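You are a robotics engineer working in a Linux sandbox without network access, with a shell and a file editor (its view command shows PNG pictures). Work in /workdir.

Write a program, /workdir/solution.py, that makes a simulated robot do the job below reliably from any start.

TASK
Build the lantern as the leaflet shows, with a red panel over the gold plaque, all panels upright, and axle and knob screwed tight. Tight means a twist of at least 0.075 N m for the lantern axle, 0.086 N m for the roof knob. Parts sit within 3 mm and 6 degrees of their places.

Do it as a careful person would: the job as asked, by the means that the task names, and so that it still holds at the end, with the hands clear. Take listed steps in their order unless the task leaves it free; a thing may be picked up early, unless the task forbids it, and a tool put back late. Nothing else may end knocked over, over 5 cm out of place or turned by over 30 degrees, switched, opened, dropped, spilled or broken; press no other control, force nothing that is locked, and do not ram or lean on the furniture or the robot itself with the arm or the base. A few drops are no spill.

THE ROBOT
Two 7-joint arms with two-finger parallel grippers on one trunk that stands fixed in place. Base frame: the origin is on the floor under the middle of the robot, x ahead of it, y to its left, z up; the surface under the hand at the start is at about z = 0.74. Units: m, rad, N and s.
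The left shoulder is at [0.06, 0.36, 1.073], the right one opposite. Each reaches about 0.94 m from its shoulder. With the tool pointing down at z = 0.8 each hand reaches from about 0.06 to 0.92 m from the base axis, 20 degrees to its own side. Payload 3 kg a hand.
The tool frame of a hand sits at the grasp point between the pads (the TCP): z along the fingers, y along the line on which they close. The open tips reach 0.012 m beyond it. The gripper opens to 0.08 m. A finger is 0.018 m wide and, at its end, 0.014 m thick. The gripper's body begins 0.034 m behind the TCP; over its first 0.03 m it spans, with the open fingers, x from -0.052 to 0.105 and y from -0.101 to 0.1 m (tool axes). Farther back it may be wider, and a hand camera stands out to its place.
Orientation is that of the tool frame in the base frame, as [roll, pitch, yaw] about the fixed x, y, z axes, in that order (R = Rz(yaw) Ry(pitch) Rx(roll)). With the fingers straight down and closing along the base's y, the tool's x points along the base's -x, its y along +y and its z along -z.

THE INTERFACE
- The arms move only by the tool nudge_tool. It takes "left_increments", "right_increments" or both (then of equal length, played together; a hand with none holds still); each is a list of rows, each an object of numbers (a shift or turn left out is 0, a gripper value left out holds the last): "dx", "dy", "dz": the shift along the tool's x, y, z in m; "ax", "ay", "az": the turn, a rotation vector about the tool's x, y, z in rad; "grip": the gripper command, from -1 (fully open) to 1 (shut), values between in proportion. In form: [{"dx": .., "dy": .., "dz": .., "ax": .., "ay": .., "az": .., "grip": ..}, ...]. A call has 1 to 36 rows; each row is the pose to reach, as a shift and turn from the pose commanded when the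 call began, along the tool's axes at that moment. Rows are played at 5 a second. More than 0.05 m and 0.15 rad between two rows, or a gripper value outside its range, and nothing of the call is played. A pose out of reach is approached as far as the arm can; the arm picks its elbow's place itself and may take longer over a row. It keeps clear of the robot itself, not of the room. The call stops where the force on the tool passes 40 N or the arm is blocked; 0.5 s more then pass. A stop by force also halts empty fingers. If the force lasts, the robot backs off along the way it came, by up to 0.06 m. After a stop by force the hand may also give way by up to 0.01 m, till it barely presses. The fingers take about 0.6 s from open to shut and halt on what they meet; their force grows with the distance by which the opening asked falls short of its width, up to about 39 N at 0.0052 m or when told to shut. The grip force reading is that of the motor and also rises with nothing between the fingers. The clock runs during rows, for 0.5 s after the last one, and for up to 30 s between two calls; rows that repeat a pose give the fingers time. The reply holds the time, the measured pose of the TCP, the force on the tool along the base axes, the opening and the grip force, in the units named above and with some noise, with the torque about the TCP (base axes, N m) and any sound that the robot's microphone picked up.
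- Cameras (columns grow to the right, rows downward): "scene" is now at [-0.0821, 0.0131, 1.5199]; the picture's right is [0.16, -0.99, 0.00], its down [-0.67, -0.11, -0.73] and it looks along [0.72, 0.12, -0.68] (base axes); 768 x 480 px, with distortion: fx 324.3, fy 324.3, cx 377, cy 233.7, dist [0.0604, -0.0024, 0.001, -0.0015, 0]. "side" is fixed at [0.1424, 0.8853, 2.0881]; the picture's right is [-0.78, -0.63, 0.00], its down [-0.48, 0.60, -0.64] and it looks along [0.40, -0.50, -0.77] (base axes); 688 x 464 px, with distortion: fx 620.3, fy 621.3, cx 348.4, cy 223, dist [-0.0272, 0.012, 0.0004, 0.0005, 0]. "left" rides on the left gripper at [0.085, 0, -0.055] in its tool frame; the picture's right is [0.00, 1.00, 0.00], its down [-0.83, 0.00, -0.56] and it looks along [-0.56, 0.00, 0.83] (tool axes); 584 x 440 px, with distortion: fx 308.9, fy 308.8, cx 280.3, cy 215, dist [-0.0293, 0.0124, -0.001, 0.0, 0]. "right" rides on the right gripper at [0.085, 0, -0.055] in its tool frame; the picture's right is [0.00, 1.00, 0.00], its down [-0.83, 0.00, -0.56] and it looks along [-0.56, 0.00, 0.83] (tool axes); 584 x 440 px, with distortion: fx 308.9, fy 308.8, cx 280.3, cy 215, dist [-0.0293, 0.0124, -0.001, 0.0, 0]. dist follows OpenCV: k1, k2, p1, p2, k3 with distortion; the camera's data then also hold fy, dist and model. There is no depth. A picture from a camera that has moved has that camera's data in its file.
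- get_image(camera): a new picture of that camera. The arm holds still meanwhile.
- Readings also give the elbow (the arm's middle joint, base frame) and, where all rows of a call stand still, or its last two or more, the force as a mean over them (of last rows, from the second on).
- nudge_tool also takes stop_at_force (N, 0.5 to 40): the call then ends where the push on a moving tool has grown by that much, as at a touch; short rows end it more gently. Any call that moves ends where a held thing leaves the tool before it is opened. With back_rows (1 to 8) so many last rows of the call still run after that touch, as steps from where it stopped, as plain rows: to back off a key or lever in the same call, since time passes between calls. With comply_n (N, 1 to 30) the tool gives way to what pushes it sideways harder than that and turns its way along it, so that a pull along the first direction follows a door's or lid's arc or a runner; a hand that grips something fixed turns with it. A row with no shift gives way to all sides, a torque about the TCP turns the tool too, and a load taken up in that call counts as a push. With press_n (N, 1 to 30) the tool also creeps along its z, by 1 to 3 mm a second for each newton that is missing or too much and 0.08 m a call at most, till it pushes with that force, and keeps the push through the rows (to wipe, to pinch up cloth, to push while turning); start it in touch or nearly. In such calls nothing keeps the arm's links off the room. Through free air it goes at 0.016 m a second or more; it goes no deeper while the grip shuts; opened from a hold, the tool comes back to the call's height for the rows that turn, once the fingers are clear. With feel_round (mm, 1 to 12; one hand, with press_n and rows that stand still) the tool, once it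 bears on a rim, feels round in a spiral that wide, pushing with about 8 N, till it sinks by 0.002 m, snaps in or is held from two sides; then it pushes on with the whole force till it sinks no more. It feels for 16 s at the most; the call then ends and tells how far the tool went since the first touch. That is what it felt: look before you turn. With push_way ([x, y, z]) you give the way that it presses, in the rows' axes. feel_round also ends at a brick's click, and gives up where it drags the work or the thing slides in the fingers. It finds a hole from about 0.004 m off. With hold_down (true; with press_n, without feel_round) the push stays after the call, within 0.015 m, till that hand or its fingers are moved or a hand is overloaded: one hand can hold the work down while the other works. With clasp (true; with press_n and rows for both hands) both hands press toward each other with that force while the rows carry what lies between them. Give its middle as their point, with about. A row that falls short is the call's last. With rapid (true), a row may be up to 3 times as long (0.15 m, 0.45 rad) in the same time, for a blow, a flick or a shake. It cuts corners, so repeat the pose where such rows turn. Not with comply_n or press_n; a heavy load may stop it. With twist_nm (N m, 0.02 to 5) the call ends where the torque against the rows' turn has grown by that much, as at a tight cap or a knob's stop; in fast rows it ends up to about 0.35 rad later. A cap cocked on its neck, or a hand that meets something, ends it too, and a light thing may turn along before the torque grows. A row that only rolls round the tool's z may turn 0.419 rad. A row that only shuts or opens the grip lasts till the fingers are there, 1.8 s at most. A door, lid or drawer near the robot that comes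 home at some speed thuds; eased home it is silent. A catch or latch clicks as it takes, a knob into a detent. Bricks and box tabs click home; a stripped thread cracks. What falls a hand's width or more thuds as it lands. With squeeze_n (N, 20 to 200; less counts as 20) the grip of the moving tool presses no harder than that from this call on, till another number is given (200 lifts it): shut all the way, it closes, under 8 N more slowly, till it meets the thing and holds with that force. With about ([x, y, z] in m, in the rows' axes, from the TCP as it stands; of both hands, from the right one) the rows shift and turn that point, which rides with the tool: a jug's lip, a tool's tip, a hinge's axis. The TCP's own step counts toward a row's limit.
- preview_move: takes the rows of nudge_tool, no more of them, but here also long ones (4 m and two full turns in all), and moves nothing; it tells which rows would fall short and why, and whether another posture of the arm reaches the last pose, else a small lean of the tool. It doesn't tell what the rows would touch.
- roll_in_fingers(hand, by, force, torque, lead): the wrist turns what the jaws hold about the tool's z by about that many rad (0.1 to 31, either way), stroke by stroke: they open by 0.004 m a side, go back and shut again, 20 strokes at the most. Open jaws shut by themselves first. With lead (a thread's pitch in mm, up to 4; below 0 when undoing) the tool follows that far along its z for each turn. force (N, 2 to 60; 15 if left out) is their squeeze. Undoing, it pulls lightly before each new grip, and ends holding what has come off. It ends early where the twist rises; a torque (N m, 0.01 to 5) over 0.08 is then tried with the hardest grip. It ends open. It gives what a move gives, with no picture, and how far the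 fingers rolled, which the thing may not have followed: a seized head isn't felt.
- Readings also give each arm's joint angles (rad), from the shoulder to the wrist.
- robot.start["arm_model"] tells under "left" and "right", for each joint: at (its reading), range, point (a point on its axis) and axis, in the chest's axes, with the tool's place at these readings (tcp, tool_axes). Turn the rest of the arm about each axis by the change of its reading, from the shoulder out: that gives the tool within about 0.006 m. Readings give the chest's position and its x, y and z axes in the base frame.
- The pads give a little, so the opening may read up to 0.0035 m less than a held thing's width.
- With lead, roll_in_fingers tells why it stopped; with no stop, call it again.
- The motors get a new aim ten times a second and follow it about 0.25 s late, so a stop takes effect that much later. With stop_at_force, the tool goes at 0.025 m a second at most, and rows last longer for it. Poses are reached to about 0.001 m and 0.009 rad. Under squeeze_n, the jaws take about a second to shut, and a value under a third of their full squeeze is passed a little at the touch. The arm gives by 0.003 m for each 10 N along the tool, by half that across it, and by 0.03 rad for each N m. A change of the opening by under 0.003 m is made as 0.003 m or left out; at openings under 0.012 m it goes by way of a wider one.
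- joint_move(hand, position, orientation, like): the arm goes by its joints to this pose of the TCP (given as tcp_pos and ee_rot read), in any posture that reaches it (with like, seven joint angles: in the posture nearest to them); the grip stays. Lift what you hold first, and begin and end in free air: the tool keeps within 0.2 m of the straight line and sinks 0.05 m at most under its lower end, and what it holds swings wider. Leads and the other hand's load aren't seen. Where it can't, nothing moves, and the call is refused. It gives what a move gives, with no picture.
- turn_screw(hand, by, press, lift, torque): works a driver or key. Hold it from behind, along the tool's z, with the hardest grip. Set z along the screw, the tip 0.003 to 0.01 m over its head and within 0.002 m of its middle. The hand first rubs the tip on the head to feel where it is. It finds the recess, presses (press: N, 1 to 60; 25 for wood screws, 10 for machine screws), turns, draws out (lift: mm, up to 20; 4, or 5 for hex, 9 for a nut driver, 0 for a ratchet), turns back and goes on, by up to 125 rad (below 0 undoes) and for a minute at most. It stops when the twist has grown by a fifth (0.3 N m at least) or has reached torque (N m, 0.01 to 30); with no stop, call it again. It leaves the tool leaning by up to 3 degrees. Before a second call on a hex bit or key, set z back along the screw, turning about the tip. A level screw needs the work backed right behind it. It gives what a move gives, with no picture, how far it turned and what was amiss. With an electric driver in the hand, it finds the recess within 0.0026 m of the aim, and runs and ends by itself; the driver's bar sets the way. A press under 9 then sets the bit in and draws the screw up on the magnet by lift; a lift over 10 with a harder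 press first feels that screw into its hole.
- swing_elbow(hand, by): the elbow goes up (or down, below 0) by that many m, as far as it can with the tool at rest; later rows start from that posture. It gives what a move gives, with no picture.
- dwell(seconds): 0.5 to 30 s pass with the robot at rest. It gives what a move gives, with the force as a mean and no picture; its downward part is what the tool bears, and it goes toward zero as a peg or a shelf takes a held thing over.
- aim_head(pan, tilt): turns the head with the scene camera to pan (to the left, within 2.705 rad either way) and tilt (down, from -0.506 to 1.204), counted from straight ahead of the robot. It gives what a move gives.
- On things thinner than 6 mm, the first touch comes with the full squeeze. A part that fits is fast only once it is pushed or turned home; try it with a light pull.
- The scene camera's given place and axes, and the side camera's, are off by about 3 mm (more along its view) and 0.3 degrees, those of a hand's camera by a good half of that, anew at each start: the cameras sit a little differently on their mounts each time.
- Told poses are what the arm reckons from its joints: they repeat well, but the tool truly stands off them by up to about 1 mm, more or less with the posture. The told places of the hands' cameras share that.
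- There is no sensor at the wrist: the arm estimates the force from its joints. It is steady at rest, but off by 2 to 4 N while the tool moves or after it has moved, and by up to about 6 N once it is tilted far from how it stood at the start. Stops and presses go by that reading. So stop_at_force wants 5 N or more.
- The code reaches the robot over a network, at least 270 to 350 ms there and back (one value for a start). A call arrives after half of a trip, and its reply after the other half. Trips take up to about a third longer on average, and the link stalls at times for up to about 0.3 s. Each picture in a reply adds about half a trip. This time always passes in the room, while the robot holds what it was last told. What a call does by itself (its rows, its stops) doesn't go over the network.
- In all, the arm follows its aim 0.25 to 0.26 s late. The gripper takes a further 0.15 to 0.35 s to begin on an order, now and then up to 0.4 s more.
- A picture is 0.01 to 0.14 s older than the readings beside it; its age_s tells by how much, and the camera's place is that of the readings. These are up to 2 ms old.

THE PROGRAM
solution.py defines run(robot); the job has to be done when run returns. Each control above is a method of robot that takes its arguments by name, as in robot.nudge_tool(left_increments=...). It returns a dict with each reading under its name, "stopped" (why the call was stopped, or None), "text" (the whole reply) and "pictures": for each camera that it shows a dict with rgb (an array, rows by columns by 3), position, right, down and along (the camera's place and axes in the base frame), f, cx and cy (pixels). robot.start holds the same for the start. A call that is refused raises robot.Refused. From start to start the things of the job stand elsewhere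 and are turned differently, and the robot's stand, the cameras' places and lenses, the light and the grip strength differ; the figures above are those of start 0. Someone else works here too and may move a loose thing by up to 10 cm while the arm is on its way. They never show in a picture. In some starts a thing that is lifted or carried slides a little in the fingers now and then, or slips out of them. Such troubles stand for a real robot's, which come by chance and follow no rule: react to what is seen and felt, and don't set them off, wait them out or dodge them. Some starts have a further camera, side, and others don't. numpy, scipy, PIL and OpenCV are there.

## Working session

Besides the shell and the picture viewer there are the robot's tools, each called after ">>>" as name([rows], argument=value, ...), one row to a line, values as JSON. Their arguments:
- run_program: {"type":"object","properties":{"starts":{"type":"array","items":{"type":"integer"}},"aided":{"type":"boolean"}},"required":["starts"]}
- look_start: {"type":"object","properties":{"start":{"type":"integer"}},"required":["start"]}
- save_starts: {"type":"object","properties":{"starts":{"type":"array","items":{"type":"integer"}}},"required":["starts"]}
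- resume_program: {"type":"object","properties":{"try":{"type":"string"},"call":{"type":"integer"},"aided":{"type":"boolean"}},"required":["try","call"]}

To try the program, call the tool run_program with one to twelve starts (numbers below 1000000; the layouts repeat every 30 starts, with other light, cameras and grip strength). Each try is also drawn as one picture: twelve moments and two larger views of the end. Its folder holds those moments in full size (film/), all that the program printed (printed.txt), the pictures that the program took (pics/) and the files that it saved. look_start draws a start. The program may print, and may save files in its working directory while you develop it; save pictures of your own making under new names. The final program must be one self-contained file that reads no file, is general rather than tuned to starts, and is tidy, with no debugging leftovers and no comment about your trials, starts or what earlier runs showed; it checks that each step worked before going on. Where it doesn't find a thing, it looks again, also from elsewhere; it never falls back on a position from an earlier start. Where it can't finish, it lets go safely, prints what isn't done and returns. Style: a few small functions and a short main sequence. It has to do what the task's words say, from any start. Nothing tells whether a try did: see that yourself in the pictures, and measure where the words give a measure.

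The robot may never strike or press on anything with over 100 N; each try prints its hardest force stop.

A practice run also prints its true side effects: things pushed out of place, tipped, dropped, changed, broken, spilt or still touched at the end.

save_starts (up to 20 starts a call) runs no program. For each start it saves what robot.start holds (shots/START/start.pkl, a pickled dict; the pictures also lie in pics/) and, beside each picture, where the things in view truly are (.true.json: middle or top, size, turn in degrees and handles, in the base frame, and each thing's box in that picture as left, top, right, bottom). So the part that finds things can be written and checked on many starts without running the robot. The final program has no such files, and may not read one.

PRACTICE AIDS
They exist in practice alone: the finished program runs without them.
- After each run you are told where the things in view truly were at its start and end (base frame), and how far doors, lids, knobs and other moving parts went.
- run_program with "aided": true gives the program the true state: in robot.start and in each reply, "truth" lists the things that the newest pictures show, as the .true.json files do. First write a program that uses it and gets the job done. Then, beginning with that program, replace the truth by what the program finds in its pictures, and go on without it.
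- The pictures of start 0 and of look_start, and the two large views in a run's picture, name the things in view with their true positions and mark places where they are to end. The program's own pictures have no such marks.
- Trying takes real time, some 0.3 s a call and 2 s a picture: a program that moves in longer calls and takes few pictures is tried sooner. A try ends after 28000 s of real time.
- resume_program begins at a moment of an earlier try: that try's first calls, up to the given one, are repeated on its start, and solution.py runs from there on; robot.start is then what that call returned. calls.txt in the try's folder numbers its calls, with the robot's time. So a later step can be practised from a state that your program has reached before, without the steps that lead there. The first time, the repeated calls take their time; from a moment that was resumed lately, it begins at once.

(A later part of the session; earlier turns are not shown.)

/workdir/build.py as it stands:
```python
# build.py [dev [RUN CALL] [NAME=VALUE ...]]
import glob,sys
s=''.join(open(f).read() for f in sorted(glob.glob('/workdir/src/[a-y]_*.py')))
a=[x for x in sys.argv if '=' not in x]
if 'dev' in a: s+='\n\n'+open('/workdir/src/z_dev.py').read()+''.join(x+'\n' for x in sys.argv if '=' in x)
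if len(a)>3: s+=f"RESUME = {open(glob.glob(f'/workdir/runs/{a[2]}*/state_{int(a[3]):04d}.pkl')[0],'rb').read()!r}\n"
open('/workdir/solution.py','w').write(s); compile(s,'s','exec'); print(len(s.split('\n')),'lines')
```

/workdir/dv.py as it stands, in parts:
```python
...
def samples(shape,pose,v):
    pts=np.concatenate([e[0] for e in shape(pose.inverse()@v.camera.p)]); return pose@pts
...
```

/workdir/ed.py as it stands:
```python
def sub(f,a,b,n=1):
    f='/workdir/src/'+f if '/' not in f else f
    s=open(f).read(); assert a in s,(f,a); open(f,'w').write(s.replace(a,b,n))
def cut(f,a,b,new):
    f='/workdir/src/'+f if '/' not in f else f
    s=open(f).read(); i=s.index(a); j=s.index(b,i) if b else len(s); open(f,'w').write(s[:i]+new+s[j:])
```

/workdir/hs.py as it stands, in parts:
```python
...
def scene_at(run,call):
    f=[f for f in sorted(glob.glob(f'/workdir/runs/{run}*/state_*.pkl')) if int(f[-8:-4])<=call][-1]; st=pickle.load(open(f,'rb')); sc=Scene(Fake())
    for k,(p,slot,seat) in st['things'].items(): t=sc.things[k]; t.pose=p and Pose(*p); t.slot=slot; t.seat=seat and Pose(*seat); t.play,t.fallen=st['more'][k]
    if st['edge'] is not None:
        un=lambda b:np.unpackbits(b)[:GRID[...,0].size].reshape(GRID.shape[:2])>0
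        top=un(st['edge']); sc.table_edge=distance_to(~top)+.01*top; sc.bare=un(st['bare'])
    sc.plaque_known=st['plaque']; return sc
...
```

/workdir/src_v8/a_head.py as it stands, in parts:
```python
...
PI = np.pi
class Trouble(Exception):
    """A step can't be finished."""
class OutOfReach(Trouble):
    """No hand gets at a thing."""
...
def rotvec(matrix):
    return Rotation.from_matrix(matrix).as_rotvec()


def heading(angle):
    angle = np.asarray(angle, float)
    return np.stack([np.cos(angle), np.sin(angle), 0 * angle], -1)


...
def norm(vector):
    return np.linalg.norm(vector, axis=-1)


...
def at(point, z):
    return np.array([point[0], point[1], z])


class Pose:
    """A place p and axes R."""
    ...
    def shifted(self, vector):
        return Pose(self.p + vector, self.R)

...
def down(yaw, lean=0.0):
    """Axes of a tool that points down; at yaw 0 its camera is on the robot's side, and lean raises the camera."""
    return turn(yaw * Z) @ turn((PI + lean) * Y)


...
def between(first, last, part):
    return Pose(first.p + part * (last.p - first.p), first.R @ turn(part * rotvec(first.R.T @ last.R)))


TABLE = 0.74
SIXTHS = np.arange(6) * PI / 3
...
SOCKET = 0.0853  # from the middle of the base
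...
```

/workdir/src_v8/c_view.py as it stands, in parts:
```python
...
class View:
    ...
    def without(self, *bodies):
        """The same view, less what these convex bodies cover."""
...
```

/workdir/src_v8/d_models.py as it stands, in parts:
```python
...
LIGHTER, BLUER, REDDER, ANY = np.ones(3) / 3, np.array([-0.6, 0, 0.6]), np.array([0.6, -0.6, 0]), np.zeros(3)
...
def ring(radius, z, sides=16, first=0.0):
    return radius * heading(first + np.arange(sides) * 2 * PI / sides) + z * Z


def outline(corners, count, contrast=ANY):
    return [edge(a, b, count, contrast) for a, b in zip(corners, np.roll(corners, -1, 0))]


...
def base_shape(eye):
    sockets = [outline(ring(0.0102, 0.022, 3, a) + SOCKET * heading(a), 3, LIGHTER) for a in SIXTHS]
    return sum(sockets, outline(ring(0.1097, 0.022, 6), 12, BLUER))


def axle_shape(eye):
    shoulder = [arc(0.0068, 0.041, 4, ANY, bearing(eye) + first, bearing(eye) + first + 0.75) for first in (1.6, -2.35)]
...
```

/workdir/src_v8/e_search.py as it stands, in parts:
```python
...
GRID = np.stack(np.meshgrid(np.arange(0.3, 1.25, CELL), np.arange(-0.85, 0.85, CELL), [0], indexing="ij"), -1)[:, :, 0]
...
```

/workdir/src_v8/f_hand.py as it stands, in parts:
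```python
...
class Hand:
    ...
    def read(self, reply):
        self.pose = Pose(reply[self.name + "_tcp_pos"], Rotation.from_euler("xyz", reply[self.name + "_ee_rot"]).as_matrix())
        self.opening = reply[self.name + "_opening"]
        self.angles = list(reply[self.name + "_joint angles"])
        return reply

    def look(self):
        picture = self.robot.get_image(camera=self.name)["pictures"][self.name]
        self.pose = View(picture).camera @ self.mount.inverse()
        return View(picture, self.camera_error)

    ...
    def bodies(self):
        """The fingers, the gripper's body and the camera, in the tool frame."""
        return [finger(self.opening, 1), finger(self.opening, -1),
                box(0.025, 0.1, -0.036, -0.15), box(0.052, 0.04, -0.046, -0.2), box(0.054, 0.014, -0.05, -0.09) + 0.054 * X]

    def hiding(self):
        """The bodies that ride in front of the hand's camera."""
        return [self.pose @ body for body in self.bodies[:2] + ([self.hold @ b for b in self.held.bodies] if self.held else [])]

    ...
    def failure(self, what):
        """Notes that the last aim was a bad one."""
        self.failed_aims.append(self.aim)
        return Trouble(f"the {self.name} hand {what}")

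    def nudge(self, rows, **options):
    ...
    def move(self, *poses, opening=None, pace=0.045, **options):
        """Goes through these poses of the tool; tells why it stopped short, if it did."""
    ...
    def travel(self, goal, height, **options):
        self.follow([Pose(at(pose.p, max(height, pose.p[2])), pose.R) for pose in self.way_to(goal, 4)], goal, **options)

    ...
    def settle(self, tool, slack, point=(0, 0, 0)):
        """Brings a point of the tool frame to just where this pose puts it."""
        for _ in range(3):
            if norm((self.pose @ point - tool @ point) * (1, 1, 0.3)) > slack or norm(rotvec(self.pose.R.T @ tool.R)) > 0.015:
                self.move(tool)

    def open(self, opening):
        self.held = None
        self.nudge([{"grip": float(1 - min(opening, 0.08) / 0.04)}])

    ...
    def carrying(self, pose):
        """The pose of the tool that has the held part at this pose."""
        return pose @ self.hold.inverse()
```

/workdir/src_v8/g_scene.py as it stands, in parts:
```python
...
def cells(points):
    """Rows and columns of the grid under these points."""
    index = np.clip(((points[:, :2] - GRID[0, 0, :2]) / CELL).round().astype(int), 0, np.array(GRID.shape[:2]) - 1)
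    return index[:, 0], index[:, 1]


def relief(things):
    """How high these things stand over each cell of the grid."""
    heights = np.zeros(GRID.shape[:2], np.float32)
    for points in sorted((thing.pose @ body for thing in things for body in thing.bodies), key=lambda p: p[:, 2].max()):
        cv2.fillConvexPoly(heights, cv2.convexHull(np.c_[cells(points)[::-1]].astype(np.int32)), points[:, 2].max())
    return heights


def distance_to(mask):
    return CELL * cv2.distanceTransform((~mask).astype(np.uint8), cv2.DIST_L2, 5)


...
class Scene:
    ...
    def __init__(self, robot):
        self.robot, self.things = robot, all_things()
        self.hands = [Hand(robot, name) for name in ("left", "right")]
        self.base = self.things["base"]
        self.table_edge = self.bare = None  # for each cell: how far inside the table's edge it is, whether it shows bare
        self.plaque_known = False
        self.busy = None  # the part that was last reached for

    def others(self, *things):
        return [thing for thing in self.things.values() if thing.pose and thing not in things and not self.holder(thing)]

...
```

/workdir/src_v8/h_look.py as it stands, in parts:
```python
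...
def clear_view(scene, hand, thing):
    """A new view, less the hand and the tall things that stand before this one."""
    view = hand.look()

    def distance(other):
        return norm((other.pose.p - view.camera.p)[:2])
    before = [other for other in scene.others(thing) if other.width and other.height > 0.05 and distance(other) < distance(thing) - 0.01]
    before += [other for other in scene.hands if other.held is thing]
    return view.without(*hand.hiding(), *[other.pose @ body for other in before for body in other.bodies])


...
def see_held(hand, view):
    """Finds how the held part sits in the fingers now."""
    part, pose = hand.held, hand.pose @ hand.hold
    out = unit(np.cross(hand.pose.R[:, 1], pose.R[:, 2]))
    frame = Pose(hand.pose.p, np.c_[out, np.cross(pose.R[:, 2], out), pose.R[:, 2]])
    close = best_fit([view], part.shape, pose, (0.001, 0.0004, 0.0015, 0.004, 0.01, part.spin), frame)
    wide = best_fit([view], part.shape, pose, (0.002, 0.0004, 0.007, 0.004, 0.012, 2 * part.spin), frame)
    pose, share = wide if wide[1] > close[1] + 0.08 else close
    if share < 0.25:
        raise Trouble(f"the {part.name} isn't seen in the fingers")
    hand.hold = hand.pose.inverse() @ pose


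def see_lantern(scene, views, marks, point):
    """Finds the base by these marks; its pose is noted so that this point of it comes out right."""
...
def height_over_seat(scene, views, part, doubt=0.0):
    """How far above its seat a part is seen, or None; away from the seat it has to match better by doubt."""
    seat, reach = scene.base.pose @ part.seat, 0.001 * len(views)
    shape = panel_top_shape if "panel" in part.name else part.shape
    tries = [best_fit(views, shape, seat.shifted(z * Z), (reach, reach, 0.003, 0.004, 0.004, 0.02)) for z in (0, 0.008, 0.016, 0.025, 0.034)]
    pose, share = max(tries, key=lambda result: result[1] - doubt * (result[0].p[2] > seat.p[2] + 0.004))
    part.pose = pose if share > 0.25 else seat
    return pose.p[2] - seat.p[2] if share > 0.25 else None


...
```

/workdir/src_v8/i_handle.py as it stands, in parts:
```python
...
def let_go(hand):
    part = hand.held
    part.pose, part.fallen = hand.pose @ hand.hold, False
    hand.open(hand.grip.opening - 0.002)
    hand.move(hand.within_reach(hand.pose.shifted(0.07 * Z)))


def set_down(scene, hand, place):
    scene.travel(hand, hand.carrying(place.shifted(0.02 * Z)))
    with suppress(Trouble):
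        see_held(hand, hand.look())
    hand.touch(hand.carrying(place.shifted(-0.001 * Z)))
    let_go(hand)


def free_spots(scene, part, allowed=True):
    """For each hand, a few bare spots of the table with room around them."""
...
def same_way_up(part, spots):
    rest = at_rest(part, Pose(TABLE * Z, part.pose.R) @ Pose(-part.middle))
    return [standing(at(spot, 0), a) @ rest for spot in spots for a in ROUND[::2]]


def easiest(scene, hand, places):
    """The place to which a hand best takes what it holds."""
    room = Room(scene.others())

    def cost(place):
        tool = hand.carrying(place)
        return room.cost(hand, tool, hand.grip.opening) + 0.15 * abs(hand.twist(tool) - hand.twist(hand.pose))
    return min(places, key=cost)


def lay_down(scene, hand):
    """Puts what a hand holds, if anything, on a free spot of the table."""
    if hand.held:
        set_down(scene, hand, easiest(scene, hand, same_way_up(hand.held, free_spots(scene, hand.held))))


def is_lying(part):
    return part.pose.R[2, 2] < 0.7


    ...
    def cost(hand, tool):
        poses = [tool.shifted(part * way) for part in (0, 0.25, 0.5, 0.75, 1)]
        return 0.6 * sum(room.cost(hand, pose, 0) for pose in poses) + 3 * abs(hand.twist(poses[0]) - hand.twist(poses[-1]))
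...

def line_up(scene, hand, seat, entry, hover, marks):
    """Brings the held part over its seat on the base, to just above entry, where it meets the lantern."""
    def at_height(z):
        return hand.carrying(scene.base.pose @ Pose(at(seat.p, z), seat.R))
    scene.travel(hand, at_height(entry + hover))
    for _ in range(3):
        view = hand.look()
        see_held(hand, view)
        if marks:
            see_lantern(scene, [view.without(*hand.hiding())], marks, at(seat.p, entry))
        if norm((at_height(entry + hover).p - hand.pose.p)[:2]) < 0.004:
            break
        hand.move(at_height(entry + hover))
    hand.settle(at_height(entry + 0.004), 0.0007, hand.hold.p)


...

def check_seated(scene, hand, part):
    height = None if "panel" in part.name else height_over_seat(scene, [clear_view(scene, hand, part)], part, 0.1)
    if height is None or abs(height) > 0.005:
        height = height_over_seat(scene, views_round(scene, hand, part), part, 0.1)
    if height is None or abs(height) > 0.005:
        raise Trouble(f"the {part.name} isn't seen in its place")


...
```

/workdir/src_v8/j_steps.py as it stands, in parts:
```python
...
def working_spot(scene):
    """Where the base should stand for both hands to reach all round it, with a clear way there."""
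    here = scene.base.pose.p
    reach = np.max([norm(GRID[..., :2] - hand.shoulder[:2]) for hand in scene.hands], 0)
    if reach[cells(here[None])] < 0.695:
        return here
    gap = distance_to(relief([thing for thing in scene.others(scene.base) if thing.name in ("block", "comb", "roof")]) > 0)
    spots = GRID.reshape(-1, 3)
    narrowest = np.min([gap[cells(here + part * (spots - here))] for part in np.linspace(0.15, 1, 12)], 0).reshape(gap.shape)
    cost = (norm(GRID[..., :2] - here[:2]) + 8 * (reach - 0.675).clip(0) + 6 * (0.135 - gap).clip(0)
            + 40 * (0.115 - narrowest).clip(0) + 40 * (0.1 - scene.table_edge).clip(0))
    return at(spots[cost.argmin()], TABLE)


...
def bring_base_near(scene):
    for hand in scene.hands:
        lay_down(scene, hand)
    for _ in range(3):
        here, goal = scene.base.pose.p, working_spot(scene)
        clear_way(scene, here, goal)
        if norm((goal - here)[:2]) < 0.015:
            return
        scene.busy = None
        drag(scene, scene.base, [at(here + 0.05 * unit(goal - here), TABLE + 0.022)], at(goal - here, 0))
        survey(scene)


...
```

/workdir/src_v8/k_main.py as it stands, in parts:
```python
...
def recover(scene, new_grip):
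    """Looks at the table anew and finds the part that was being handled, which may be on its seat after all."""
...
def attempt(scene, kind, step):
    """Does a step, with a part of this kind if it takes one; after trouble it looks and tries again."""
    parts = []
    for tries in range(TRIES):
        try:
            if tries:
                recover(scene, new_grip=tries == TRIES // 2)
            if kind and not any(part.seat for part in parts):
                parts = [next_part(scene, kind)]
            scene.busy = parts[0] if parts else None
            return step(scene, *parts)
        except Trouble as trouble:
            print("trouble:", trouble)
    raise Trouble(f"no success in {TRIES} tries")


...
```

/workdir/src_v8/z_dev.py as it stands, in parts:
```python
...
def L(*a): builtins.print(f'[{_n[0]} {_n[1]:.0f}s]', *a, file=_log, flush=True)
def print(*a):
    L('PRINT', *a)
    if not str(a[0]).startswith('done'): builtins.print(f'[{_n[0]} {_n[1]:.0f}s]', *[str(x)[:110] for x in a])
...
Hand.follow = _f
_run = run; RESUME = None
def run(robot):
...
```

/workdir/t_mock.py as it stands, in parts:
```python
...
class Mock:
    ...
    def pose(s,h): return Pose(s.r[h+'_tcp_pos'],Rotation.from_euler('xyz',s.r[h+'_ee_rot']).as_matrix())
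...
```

```bash
cd /workdir && grep 'fit see_lantern <lambda' runs/02[4-9]*/log.txt | awk '$NF<0.41' | sed 's/runs.//; s/.log.txt//; s/  */ /g' | cut -c1-170; for k in see_held fit_standing; do grep -h "fit $k" runs/02[4-9]*/log.txt | awk '{k=$1" "$5; if(!(k in m)||$NF>m[k])m[k]=$NF} END{for(k in m){split(k,a," "); print a[2], m[k]}}' | sort | awk -v k=$k '{a[$1]=a[$1]" "$2} END{for(j in a) print k, j, substr(a[j],1,60)}'; done
```

```text
024_start37:[89 297s] fit see_lantern <lambda> [0.6303 0.0036 0.74 ] d [-0.3 -1.6 0. ] [ 0. 0. -5.] share 0.27
024_start37:[101 318s] fit see_lantern <lambda> [0.6305 0.0031 0.74 ] d [ 0.2 -0.5 0. ] [-0. -0. -2.] share 0.24
024_start37:[272 653s] fit see_lantern <lambda> [0.6339 0.0015 0.74 ] d [ 0.1 0.3 -0. ] [-0. 0. 23.] share 0.32
024_start55:[104 325s] fit see_lantern <lambda> [0.6305 0.007 0.74 ] d [-0.8 1.9 -0. ] [-0. -0. -0.] share 0.20
028_start76:[267 694s] fit see_lantern <lambda> [ 0.6342 -0.0026 0.7399] d [-1.7 -1.1 -0.1] [-0. -0. 11.] share 0.34
028_start79:[423 1245s] fit see_lantern <lambda> [0.6621 0.0014 0.74 ] d [ 0.5 0.1 -0. ] [-0. 1. -6.] share 0.36
028_start90:[294 788s] fit see_lantern <lambda> [0.6558 0.0377 0.74 ] d [-0.8 0.4 0. ] [-0. -0. -8.] share 0.31
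028_start90:[327 859s] fit see_lantern <lambda> [0.6568 0.04 0.74 ] d [ 1.1 1.3 -0. ] [ 0. 0. -18.] share 0.30
029_start106:[248 718s] fit see_lantern <lambda> [ 0.6276 -0.0013 0.74 ] d [ 0.1 0.3 -0. ] [-0. 0. 3.] share 0.40
029_start109:[321 896s] fit see_lantern <lambda> [0.6798 0.0087 0.7399] d [-4.1 -0.3 -0.1] [ 0. 0. -2.] share 0.38
see_held post_shape  0.52 0.52 0.54 0.55 0.56 0.57 0.58 0.58 0.59 0.59 0.60 0.60
see_held panel_shape  0.45 0.46 0.49 0.50 0.51 0.51 0.52 0.53 0.53 0.54 0.55 0.56
see_held knob_shape  0.44 0.46 0.49 0.52 0.56 0.58 0.58 0.62 0.63 0.65 0.66 0.67
see_held drum_shape  0.55 0.63 0.67 0.70 0.70 0.71 0.72 0.72 0.73 0.75 0.75 0.76
see_held roof_shape  0.21 0.22 0.60 0.63 0.64
see_held lamp_shape  0.65 0.69 0.72 0.72 0.84 0.85 0.86 0.86 0.87 0.87 0.90 0.91
see_held axle_shape  0.59 0.70 0.71 0.74 0.75 0.79 0.81 0.82 0.84 0.85 0.87
fit_standing post_shape  0.24 0.27 0.27 0.27 0.29 0.29 0.43 0.52 0.58 0.58 0.60 0.63
fit_standing comb_shape  0.41 0.47 0.51 0.51 0.53 0.53 0.55 0.55 0.56 0.56 0.57 0.57
fit_standing block_shape  0.00 0.00 0.00 0.32 0.32 0.32 0.57 0.59 0.60 0.61 0.61 0.61
fit_standing <lambda>  0.19 0.19 0.20 0.20 0.20 0.20 0.21 0.56 0.58 0.58 0.58 0.59
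fit_standing panel_shape  0.21 0.32 0.39 0.42 0.43 0.44 0.44 0.46 0.47 0.48 0.49 0.51
fit_standing knob_shape  0.36 0.37 0.49 0.49 0.50 0.50 0.51 0.52 0.53 0.53 0.57 0.58
fit_standing drum_shape  0.00 0.11 0.11 0.15 0.15 0.15 0.15 0.16 0.17 0.21 0.29 0.33
fit_standing roof_shape  0.32 0.36 0.43 0.45 0.45 0.45 0.45 0.47 0.59 0.61 0.64 0.65
fit_standing lamp_shape  0.62 0.66 0.66 0.68 0.69 0.70 0.71 0.71 0.72 0.74 0.74 0.75
fit_standing base_shape  0.24 0.24 0.24 0.25 0.25 0.25 0.26 0.26 0.26 0.26 0.27 0.27
fit_standing axle_shape  0.56 0.60 0.63 0.65 0.67 0.71 0.71 0.72 0.74 0.74 0.75 0.77
```

```bash
cd /workdir && cat > e9.py <<'E'
from ed import *
# base outline: leave out the plaque
sub('d_models.py','''    sockets = [outline(ring(0.0102, 0.022, 3, a) + SOCKET * heading(a), 3, LIGHTER) for a in SIXTHS]
    return sum(sockets, outline(ring(0.1097, 0.022, 6), 12, BLUER))
''','''    sockets = [outline(ring(0.0102, 0.022, 3, a) + SOCKET * heading(a), 3, LIGHTER) for a in SIXTHS]
    sides = outline(ring(0.1097, 0.022, 6), 12, BLUER)
    sides[0] = [samples[[0, 1, 10, 11]] for samples in sides[0]]  # beside the plaque
    return sum(sockets, sides)
''')
sub('f_hand.py','''        for _ in range(3):
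            if norm((self.pose @ point - tool @ point) * (1, 1, 0.3)) > slack or norm(rotvec(self.pose.R.T @ tool.R)) > 0.015:
                self.move(tool)
''','''        for part in (1, 0.7, 0.7):
            if norm((self.pose @ point - tool @ point) * (1, 1, 0.3)) > slack or norm(rotvec(self.pose.R.T @ tool.R)) > 0.015:
                self.move(between(self.pose, tool, part))
''')
sub('g_scene.py','''        self.busy = None  # the part that was last reached for
''','''        self.busy = None  # the part that was last reached for
        self.rechecked = False  # whether the table was looked over anew for this try of a step
''')
sub('h_look.py','''    before += [other for other in scene.hands if other.held is thing]
    return view.without(*hand.hiding(), *[other.pose @ body for other in before for body in other.bodies])
''','''    fingers = [other.pose @ body for other in scene.hands if other.held is thing for body in other.bodies[:2]]
    return view.without(*hand.hiding(), *fingers, *[other.pose @ body for other in before for body in other.bodies])
''')
sub('h_look.py','(0.002, 0.0004, 0.007, 0.004, 0.012, 2 * part.spin)','(0.002, 0.0004, 0.007, 0.004, 0.025, 2 * part.spin)')
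sub('h_look.py','''    if share < 0.25:
        raise Trouble("the lantern''','''    if share < (0.15 if scene.rechecked else 0.25):
        raise Trouble("the lantern''')
sub('h_look.py','''    shape = panel_top_shape if "panel" in part.name else part.shape
''','''    shape, least = (panel_top_shape, 0.42) if "panel" in part.name else (part.shape, 0.25)
''')
sub('h_look.py','''    part.pose = pose if share > 0.25 else seat
    return pose.p[2] - seat.p[2] if share > 0.25 else None''','''    part.pose = pose if share > least else seat
    return pose.p[2] - seat.p[2] if share > least else None''')
sub('i_handle.py','''    return min(places, key=cost)

''','''    place = min(places, key=cost)
    if cost(place) == np.inf:
        raise OutOfReach(f"the {hand.name} hand can't take the {hand.held.name} to its place")
    return place

''')
sub('i_handle.py','''    if hand.held:
        set_down(scene, hand, easiest(scene, hand, same_way_up(hand.held, free_spots(scene, hand.held))))
''','''    if part := hand.held:
        if hand.grip in part.lying_grips and not is_lying(part):
            part.pose = Pose(hand.pose.p, down(0)) @ hand.hold
        set_down(scene, hand, easiest(scene, hand, same_way_up(part, free_spots(scene, part))))
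''')
cut('i_handle.py','def line_up','def check_seated','''def over(scene, hand, seat, z):
    """The pose of the tool that has the held part's foot this high over a seat on the base."""
    return hand.carrying(scene.base.pose @ Pose(at(seat.p, z), seat.R))


def line_up(scene, hand, seat, entry, hover, marks):
    """Brings the held part from hover to just above entry, where it meets the lantern."""
    for _ in range(3):
        view = hand.look()
        see_held(hand, view)
        if marks:
            see_lantern(scene, [view.without(*hand.hiding())], marks, at(seat.p, entry))
        if norm((over(scene, hand, seat, entry + hover).p - hand.pose.p)[:2]) < 0.004:
            break
        hand.move(over(scene, hand, seat, entry + hover))
    tool = over(scene, hand, seat, entry + 0.004)
    hand.settle(tool, 0.0007, hand.hold.p)
    if norm((hand.pose @ hand.hold.p - tool @ hand.hold.p)[:2]) > 0.0025:
        raise hand.failure(f"doesn't get the {hand.held.name} over its place")


def lower(hand, depth):
    """Lowers the held part till its foot is this high over the table, and tells if it got there.

    Where it catches it feels for the way in, but not with a panel, which would pivot and lever at the posts.
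    """
    def left_to_go():
        return (hand.pose @ hand.hold).p[2] - TABLE - depth
    for _ in range(6):
        before = left_to_go()
        hand.move(hand.pose.shifted(-(before + 0.001) * Z), pace=0.0035, stop_at_force=8)
        if left_to_go() > max(before - 0.002, 0.005) and "panel" not in hand.held.name:
            hand.nudge([{}], press_n=10, feel_round=4, push_way=(-Z @ hand.pose.R).tolist())
            before -= 0.002  # a weak grip creeps this far
        if not 0.005 < left_to_go() < before - 0.002:
            break
    return left_to_go() < 0.005


def insert(scene, hand, seat, marks, entry, hover, depth):
    """Lines the held part up and lowers it; where it doesn't go in, it is lifted and tried a little to each side."""
    scene.travel(hand, over(scene, hand, seat, entry + hover))
    for aside in (0 * Z, *ring(0.0017, 0, 3, PI / 6)):
        line_up(scene, hand, seat @ Pose(aside), entry, hover, marks)
        if lower(hand, depth):
            return
        hand.move(hand.pose.shifted((TABLE + entry + hover - (hand.pose @ hand.hold).p[2]) * Z), pace=0.01)
    raise Trouble(f"the {hand.held.name} doesn't go in")


''')
sub('i_handle.py','''    line_up(scene, hand, seat, entry, hover, marks)
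    lower(hand, depth)
    let_go(hand)''','''    insert(scene, hand, seat, marks, entry, hover, depth)
    let_go(hand)''')
sub('j_steps.py','''    cost = (norm(GRID[..., :2] - here[:2]) + 8 * (reach - 0.675).clip(0) + 6 * (0.135 - gap).clip(0)
            + 40 * (0.115 - narrowest).clip(0) + 40 * (0.1 - scene.table_edge).clip(0))''','''    cost = (norm(GRID[..., :2] - here[:2]) + 8 * (reach - 0.675).clip(0) + 60 * (reach - 0.695).clip(0)
            + 6 * (0.135 - gap).clip(0) + 40 * (0.115 - narrowest).clip(0)
            + 12 * (0.1 - scene.table_edge).clip(0) + 100 * (0.08 - scene.table_edge).clip(0))''')
sub('j_steps.py','''        if norm((goal - here)[:2]) < 0.015:''','''        if norm((goal - here)[:2]) < 0.008:''')
sub('k_main.py','''            if tries:
                recover(''','''            scene.rechecked = tries > 0
            if tries:
                recover(''')
E
python e9.py && cat > t14.py <<'E'
from hs import *
import glob
for run in sorted(glob.glob('runs/02[89]*')):
    run=run[5:]; cs=sorted(int(f[-8:-4]) for f in glob.glob(f'runs/{run}/state_*'))
    if len(cs)<3: continue
    sc=scene_at(run,cs[1]); s2=scene_at(run,cs[2]); g=working_spot(sc); r=lambda p:'%.3f'%max(norm((p-h.shoulder)[:2]) for h in sc.hands)
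    gap = distance_to(relief([thing for thing in sc.others(sc.base) if thing.name in ("block", "comb", "roof")]) > 0)
    print(run[4:],g[:2],r(g),'edge',sc.table_edge[cells(g[None])],'gap',gap[cells(g[None])],'| ended',s2.base.pose.p[:2].round(3),r(s2.base.pose.p),'again',working_spot(s2)[:2], 'later',scene_at(run,cs[min(6,len(cs)-1)]).base.pose.p[:2])
E
python t14.py
```

```text
start102 [ 0.628 -0.002] 0.674 edge [0.19] gap [0.1744] | ended [ 0.629 -0.003] 0.675 again [ 0.6289 -0.0034] later [ 0.6289 -0.0034]
start76 [ 0.628 -0.002] 0.674 edge [0.13] gap [0.188] | ended [ 0.63  -0.002] 0.675 again [ 0.63   -0.0021] later [0.6337 0.0007]
start79 [0.652 0.002] 0.694 edge [0.094] gap [0.1782] | ended [0.658 0.003] 0.699 again [0.652 0.002] later [0.6611 0.0016]
start90 [0.64  0.022] 0.694 edge [0.09] gap [0.1159] | ended [0.66 0.04] 0.721 again [0.64  0.022] later [0.6565 0.039 ]
start106 [ 0.628 -0.002] 0.674 edge [0.13] gap [0.188] | ended [ 0.63  -0.001] 0.675 again [ 0.6302 -0.0011] later [ 0.6322 -0.0006]
start109 [0.652 0.002] 0.694 edge [0.094] gap [0.1774] | ended [0.673 0.004] 0.713 again [0.652 0.002] later [0.6796 0.0079]
start120 [0.64  0.022] 0.694 edge [0.086] gap [0.1192] | ended [0.659 0.042] 0.721 again [0.64  0.022] later [0.6589 0.0422]
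start132 [ 0.628 -0.002] 0.674 edge [0.19] gap [0.172] | ended [ 0.629 -0.002] 0.674 again [ 0.6287 -0.0017] later [0.6281 0.0033]
```

```bash
cd /workdir && cat > e9.py <<'E'
from ed import *
cut('i_handle.py','''    for _ in range(6):
        before = left_to_go()''','def insert','''    stuck_above = np.inf
    while left_to_go() > 0.005:
        hand.move(hand.pose.shifted(-(left_to_go() + 0.001) * Z), pace=0.0035, stop_at_force=8)
        if left_to_go() > stuck_above and "panel" not in hand.held.name:
            hand.nudge([{}], press_n=10, feel_round=4, push_way=(-Z @ hand.pose.R).tolist())
        if left_to_go() > stuck_above:
            return False
        stuck_above = max(left_to_go() - 0.004, 0.005)
    return True


''')
# dev: injected aiming errors
s=open('src/z_dev.py').read()
s=s.replace("_run = run; RESUME = None","""MISS = {}
_line_up = line_up
def line_up(scene, hand, seat, *a):
    key = next((k for k in MISS if k in hand.held.name and MISS[k]), None)
    if key:
        d = MISS[key].pop(0); seat = seat @ Pose(np.r_[d, 0] / 1e3); builtins.print(f'[{_n[0]}] MISS', hand.held.name, d); L('MISS', d)
    return _line_up(scene, hand, seat, *a)
_run = run; RESUME = None""")
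open('src/z_dev.py','w').write(s)
E
python e9.py && python build.py && (for g in "0 1 2 3 4 5 6 7" "8 9 10 11 12 13 14" "15 16 17 18 19 20 21 22" "23 24 25 26 27 28 29"; do python t_mock.py 0 $g > tmp/mock_${g%% *}.txt 2>&1 & done; wait; cat tmp/mock_0.txt tmp/mock_8.txt tmp/mock_15.txt tmp/mock_23.txt | cut -c1-170)
```

```text
1612 lines
0 calls 212 pics 101 sim time 784 cpu 54 drops 0 drags 1
1 calls 229 pics 105 sim time 823 cpu 57 drops 0 drags 1
2 calls 220 pics 101 sim time 797 cpu 54 drops 0 drags 1
3 calls 219 pics 101 sim time 804 cpu 53 drops 0 drags 1
4 calls 199 pics 96 sim time 732 cpu 41 drops 0 drags 0
5 calls 217 pics 101 sim time 805 cpu 47 drops 0 drags 1
6 calls 230 pics 108 sim time 813 cpu 51 drops 0 drags 1
7 calls 223 pics 105 sim time 797 cpu 28 drops 0 drags 1
8 calls 235 pics 108 sim time 843 cpu 62 drops 0 drags 1
9 calls 234 pics 108 sim time 840 cpu 60 drops 0 drags 1
10 calls 222 pics 104 sim time 815 cpu 56 drops 0 drags 1
11 calls 226 pics 104 sim time 815 cpu 51 drops 0 drags 1
12 calls 217 pics 101 sim time 784 cpu 42 drops 0 drags 1
13 calls 228 pics 105 sim time 828 cpu 50 drops 0 drags 1
14 calls 236 pics 108 sim time 859 cpu 50 drops 0 drags 1
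15 calls 232 pics 108 sim time 830 cpu 61 drops 0 drags 2
16 calls 232 pics 104 sim time 844 cpu 58 drops 0 drags 1
17 calls 226 pics 104 sim time 819 cpu 56 drops 0 drags 1
18 calls 230 pics 108 sim time 829 cpu 54 drops 0 drags 1
19 calls 238 pics 109 sim time 864 cpu 52 drops 0 drags 2
20 calls 222 pics 105 sim time 791 cpu 47 drops 0 drags 1
21 calls 215 pics 101 sim time 791 cpu 44 drops 0 drags 1
22 calls 226 pics 104 sim time 830 cpu 24 drops 0 drags 1
23 calls 226 pics 104 sim time 820 cpu 61 drops 0 drags 1
24 calls 228 pics 105 sim time 820 cpu 57 drops 0 drags 1
25 calls 223 pics 105 sim time 794 cpu 53 drops 0 drags 1
26 calls 234 pics 108 sim time 843 cpu 55 drops 0 drags 1
27 calls 223 pics 104 sim time 828 cpu 50 drops 0 drags 1
28 calls 217 pics 101 sim time 793 cpu 47 drops 0 drags 1
29 calls 214 pics 101 sim time 780 cpu 47 drops 0 drags 1
```

```bash
cd /workdir && python build.py dev "DROPS={'axle':1,'drum':1,'lamp':1}" "MISS={'axle':[(3,1)],'lamp':[(4,0)],'drum':[(0,2.5)]}" "ONLY='finding|reach|axle|lamp|drum'"
```

```text
1717 lines
```

>>> run_program(starts=[91,98,107,117], aided=true)

```text
start 91: the program ran to its end; ended at 900 s after 296 calls; force stops 0; side effects: none; picture: runs/031_start91/film.png
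truly, at the start (base frame, m): lantern base middle [0.689, -0.036, 0.759], turned -175.0 degrees; ring lamp middle [0.511, -0.324, 0.75], turned -168.0 degrees; carp drum middle [0.513, -0.026, 0.775], turned 61.0 degrees; grooved post middle [0.545, 0.336, 0.817], turned 6.0 degrees; grooved post middle [0.553, 0.261, 0.817], turned 6.0 degrees; grooved post middle [0.56, 0.187, 0.817], turned 6.0 degrees; grooved post middle [0.611, 0.343, 0.817], turned 6.0 degrees; grooved post middle [0.618, 0.268, 0.817], turned 6.0 degrees; grooved post middle [0.626, 0.194, 0.817], turned 6.0 degrees; red silk panel middle [0.631, -0.336, 0.809], turned -80.0 degrees; yellow silk panel middle [0.651, -0.444, 0.809], turned -80.0 degrees; red silk panel middle [0.682, -0.327, 0.809], turned -80.0 degrees; yellow silk panel middle [0.702, -0.435, 0.809], turned -80.0 degrees; red silk panel middle [0.733, -0.317, 0.809], turned -80.0 degrees; yellow silk panel middle [0.748, -0.426, 0.809], turned -80.0 degrees; lantern roof middle [0.903, 0.244, 0.767], turned 155.0 degrees
truly, at the end (base frame, m): lantern base middle [0.607, -0.038, 0.759], turned 171.0 degrees; ring lamp middle [0.606, -0.043, 0.774], turned -82.0 degrees; carp drum middle [0.607, -0.042, 0.839], turned 68.0 degrees; grooved post middle [0.545, 0.336, 0.817], turned 6.0 degrees; grooved post middle [0.552, 0.261, 0.817], turned 6.0 degrees; grooved post middle [0.56, 0.187, 0.817], turned 6.0 degrees; grooved post middle [0.611, 0.343, 0.817], turned 6.0 degrees; grooved post middle [0.618, 0.268, 0.817], turned 6.0 degrees; grooved post middle [0.626, 0.193, 0.817], turned 6.0 degrees; red silk panel middle [0.631, -0.336, 0.809], turned -80.0 degrees; yellow silk panel middle [0.651, -0.444, 0.809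], turned -80.0 degrees; red silk panel middle [0.682, -0.327, 0.809], turned -80.0 degrees; yellow silk panel middle [0.702, -0.435, 0.809], turned -80.0 degrees; red silk panel middle [0.733, -0.317, 0.809], turned -80.0 degrees; yellow silk panel middle [0.748, -0.426, 0.809], turned -80.0 degrees; lantern roof middle [0.903, 0.244, 0.767], turned 155.0 degrees
[51] DROP axle [0.577 0.123 0.791]
[53 135s] trouble: injected drop
[93] MISS axle (3, 1)
[148] DROP lamp [ 0.585 -0.107  0.98 ]
[150 502s] trouble: injected drop
[192 630s] trouble: the lamp isn't seen where it was
[228] MISS lamp (4, 0)
[242 754s] trouble: the drum has slipped out of the fingers
[284] MISS drum (0, 2.5)
end at call 296 time 900.4

start 98: the program ran to its end; ended at 713 s after 285 calls; force stops 0; side effects: none; picture: runs/031_start98/film.png
truly, at the start (base frame, m): lantern base middle [0.851, -0.081, 0.759], turned 90.0 degrees; ring lamp middle [0.665, -0.077, 0.75], turned -93.0 degrees; carp drum middle [0.581, -0.074, 0.775], turned 33.0 degrees; grooved post middle [0.613, 0.372, 0.817], turned -3.0 degrees; grooved post middle [0.609, 0.297, 0.817], turned -3.0 degrees; grooved post middle [0.606, 0.222, 0.817], turned -3.0 degrees; grooved post middle [0.679, 0.368, 0.817], turned -3.0 degrees; grooved post middle [0.675, 0.294, 0.817], turned -3.0 degrees; grooved post middle [0.672, 0.219, 0.817], turned -3.0 degrees; red silk panel middle [0.609, -0.323, 0.809], turned -57.0 degrees; yellow silk panel middle [0.668, -0.416, 0.809], turned -57.0 degrees; red silk panel middle [0.652, -0.295, 0.809], turned -57.0 degrees; yellow silk panel middle [0.712, -0.388, 0.809], turned -57.0 degrees; red silk panel middle [0.696, -0.267, 0.809], turned -57.0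 degrees; yellow silk panel middle [0.752, -0.362, 0.809], turned -57.0 degrees; lantern roof middle [0.848, 0.338, 0.767], turned -8.0 degrees
truly, at the end (base frame, m): lantern base middle [0.626, -0.008, 0.759], turned 90.0 degrees; ring lamp middle [0.58, -0.629, 0.75], turned -123.0 degrees; carp drum middle [0.704, -0.569, 0.775], turned -28.0 degrees; grooved post middle [0.613, 0.372, 0.817], turned -3.0 degrees; grooved post middle [0.609, 0.297, 0.817], turned -3.0 degrees; grooved post middle [0.606, 0.222, 0.817], turned -3.0 degrees; grooved post middle [0.679, 0.368, 0.817], turned -3.0 degrees; grooved post middle [0.675, 0.294, 0.817], turned -3.0 degrees; grooved post middle [0.672, 0.219, 0.817], turned -3.0 degrees; red silk panel middle [0.609, -0.323, 0.809], turned -57.0 degrees; yellow silk panel middle [0.668, -0.416, 0.809], turned -57.0 degrees; red silk panel middle [0.652, -0.295, 0.809], turned -57.0 degrees; yellow silk panel middle [0.712, -0.388, 0.809], turned -57.0 degrees; red silk panel middle [0.696, -0.267, 0.809], turned -57.0 degrees; yellow silk panel middle [0.752, -0.362, 0.809], turned -57.0 degrees; lantern roof middle [0.848, 0.338, 0.767], turned -8.0 degrees
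[43] DROP axle [0.618 0.067 0.792]
[45 113s] trouble: injected drop
[80 200s] trouble: the axle isn't seen where it was
[114 282s] trouble: the axle isn't seen where it was
[149 367s] trouble: the left hand missed the axle
[185 453s] trouble: the axle isn't seen where it was
[219 538s] trouble: the axle isn't seen where it was
[249 613s] trouble: the axle can't be found
[283 706s] trouble: the axle isn't seen where it was
[283 706s] Stopped: no success in 8 tries. Not done: axle, finding the plaque, lamp, drum
end at call 285 time 712.5

start 107: the program ran to its end; ended at 777 s after 288 calls; force stops 0; side effects: none; picture: runs/031_start107/film.png
truly, at the start (base frame, m): lantern base middle [0.717, -0.104, 0.759], turned -89.0 degrees; ring lamp middle [0.549, -0.089, 0.75], turned -51.0 degrees; carp drum middle [0.562, -0.189, 0.775], turned -67.0 degrees; grooved post middle [0.615, 0.343, 0.817], turned -17.0 degrees; grooved post middle [0.593, 0.271, 0.817], turned -17.0 degrees; grooved post middle [0.572, 0.2, 0.817], turned -17.0 degrees; grooved post middle [0.678, 0.324, 0.817], turned -17.0 degrees; grooved post middle [0.657, 0.252, 0.817], turned -17.0 degrees; grooved post middle [0.635, 0.181, 0.817], turned -17.0 degrees; red silk panel middle [0.545, -0.346, 0.809], turned -101.0 degrees; yellow silk panel middle [0.523, -0.453, 0.809], turned -101.0 degrees; red silk panel middle [0.596, -0.356, 0.809], turned -101.0 degrees; yellow silk panel middle [0.574, -0.464, 0.809], turned -101.0 degrees; red silk panel middle [0.647, -0.366, 0.809], turned -101.0 degrees; yellow silk panel middle [0.62, -0.473, 0.809], turned -101.0 degrees; lantern roof middle [0.868, 0.204, 0.767], turned 127.0 degrees
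truly, at the end (base frame, m): lantern base middle [0.594, -0.051, 0.759], turned -89.0 degrees; ring lamp middle [0.742, -0.258, 0.75], turned -63.0 degrees; carp drum middle [0.691, -0.288, 0.775], turned -84.0 degrees; grooved post middle [0.615, 0.343, 0.817], turned -17.0 degrees; grooved post middle [0.593, 0.271, 0.817], turned -17.0 degrees; grooved post middle [0.572, 0.2, 0.817], turned -17.0 degrees; grooved post middle [0.678, 0.324, 0.817], turned -17.0 degrees; grooved post middle [0.657, 0.253, 0.817], turned -17.0 degrees; grooved post middle [0.635, 0.181, 0.817], turned -17.0 degrees; red silk panel middle [0.545, -0.346, 0.809], turned -101.0 degrees; yellow silk panel middle [0.523, -0.453, 0.809], turned -101.0 degrees; red silk panel middle [0.596, -0.356, 0.809], turned -101.0 degrees; yellow silk panel middle [0.574, -0.464, 0.809], turned -101.0 degrees; red silk panel middle [0.647, -0.366, 0.809], turned -101.0 degrees; yellow silk panel middle [0.62, -0.473, 0.809], turned -101.0 degrees; lantern roof middle [0.868, 0.204, 0.767], turned 127.0 degrees
[12] DROP drum [ 0.682 -0.28   0.803]
[14 29s] trouble: injected drop
[55] DROP lamp [ 0.733 -0.247  0.842]
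[57 152s] trouble: injected drop
[115] DROP axle [0.571 0.108 0.79 ]
[117 314s] trouble: injected drop
[140 368s] trouble: no hand gets at the axle
[164 424s] trouble: no hand gets at the axle
[188 489s] trouble: no hand gets at the axle
[214 561s] trouble: no hand gets at the axle
[238 627s] trouble: no hand gets at the axle
[262 693s] trouble: no hand gets at the axle
[286 759s] trouble: no hand gets at the axle
[286 759s] Stopped: no success in 8 tries. Not done: axle, finding the plaque, lamp, drum
end at call 288 time 777.0

start 117: the program ran to its end; ended at 1052 s after 400 calls; force stops 0; side effects: none; picture: runs/031_start117/film.png
truly, at the start (base frame, m): lantern base middle [0.806, 0.16, 0.759], turned 0.0 degrees; ring lamp middle [0.761, -0.002, 0.75], turned 54.0 degrees; carp drum middle [0.544, 0.022, 0.775], turned -160.0 degrees; grooved post middle [0.571, 0.545, 0.817], turned -1.0 degrees; grooved post middle [0.57, 0.47, 0.817], turned -1.0 degrees; grooved post middle [0.569, 0.395, 0.817], turned -1.0 degrees; grooved post middle [0.637, 0.544, 0.817], turned -1.0 degrees; grooved post middle [0.636, 0.469, 0.817], turned -1.0 degrees; grooved post middle [0.635, 0.394, 0.817], turned -1.0 degrees; red silk panel middle [0.652, -0.114, 0.809], turned -107.0 degrees; yellow silk panel middle [0.619, -0.219, 0.809], turned -107.0 degrees; red silk panel middle [0.701, -0.129, 0.809], turned -107.0 degrees; yellow silk panel middle [0.668, -0.234, 0.809], turned -107.0 degrees; red silk panel middle [0.751, -0.145, 0.809], turned -107.0 degrees; yellow silk panel middle [0.713, -0.248, 0.809], turned -107.0 degrees; lantern roof middle [0.876, 0.435, 0.767], turned -30.0 degrees
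truly, at the end (base frame, m): lantern base middle [0.601, 0.053, 0.759], turned 1.0 degrees; ring lamp middle [0.818, -0.265, 0.75], turned 65.0 degrees; carp drum middle [0.726, 0.471, 0.775], turned -119.0 degrees; grooved post middle [0.571, 0.545, 0.817], turned -1.0 degrees; grooved post middle [0.57, 0.47, 0.817], turned -1.0 degrees; grooved post middle [0.569, 0.395, 0.817], turned -1.0 degrees; grooved post middle [0.637, 0.544, 0.817], turned -1.0 degrees; grooved post middle [0.636, 0.469, 0.817], turned -1.0 degrees; grooved post middle [0.635, 0.394, 0.817], turned -1.0 degrees; red silk panel middle [0.652, -0.114, 0.809], turned -107.0 degrees; yellow silk panel middle [0.619, -0.219, 0.809], turned -107.0 degrees; red silk panel middle [0.701, -0.129, 0.809], turned -107.0 degrees; yellow silk panel middle [0.668, -0.234, 0.809], turned -107.0 degrees; red silk panel middle [0.751, -0.145, 0.809], turned -107.0 degrees; yellow silk panel middle [0.713, -0.248, 0.809], turned -107.0 degrees; lantern roof middle [0.876, 0.435, 0.767], turned -30.0 degrees
[13] DROP drum [0.732 0.457 0.852]
[15 37s] trouble: injected drop
[59] DROP lamp [ 0.815 -0.245  0.851]
[61 175s] trouble: injected drop
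[110] DROP axle [0.586 0.182 0.792]
[112 315s] trouble: injected drop
[146] MISS axle (3, 1)
[175 466s] trouble: the axle isn't on its stud
[209 548s] trouble: the axle can't be found
[243 630s] trouble: the axle can't be found
[281 726s] trouble: the axle isn't seen where it was
[369 973s] trouble: the axle isn't seen in the fingers
[381 1004s] trouble: the axle isn't seen in the fingers
[393 1033s] trouble: the axle isn't seen in the fingers
[393 1033s] Stopped: no success in 8 tries. Not done: axle, finding the plaque, lamp, drum
end at call 400 time 1051.4
```

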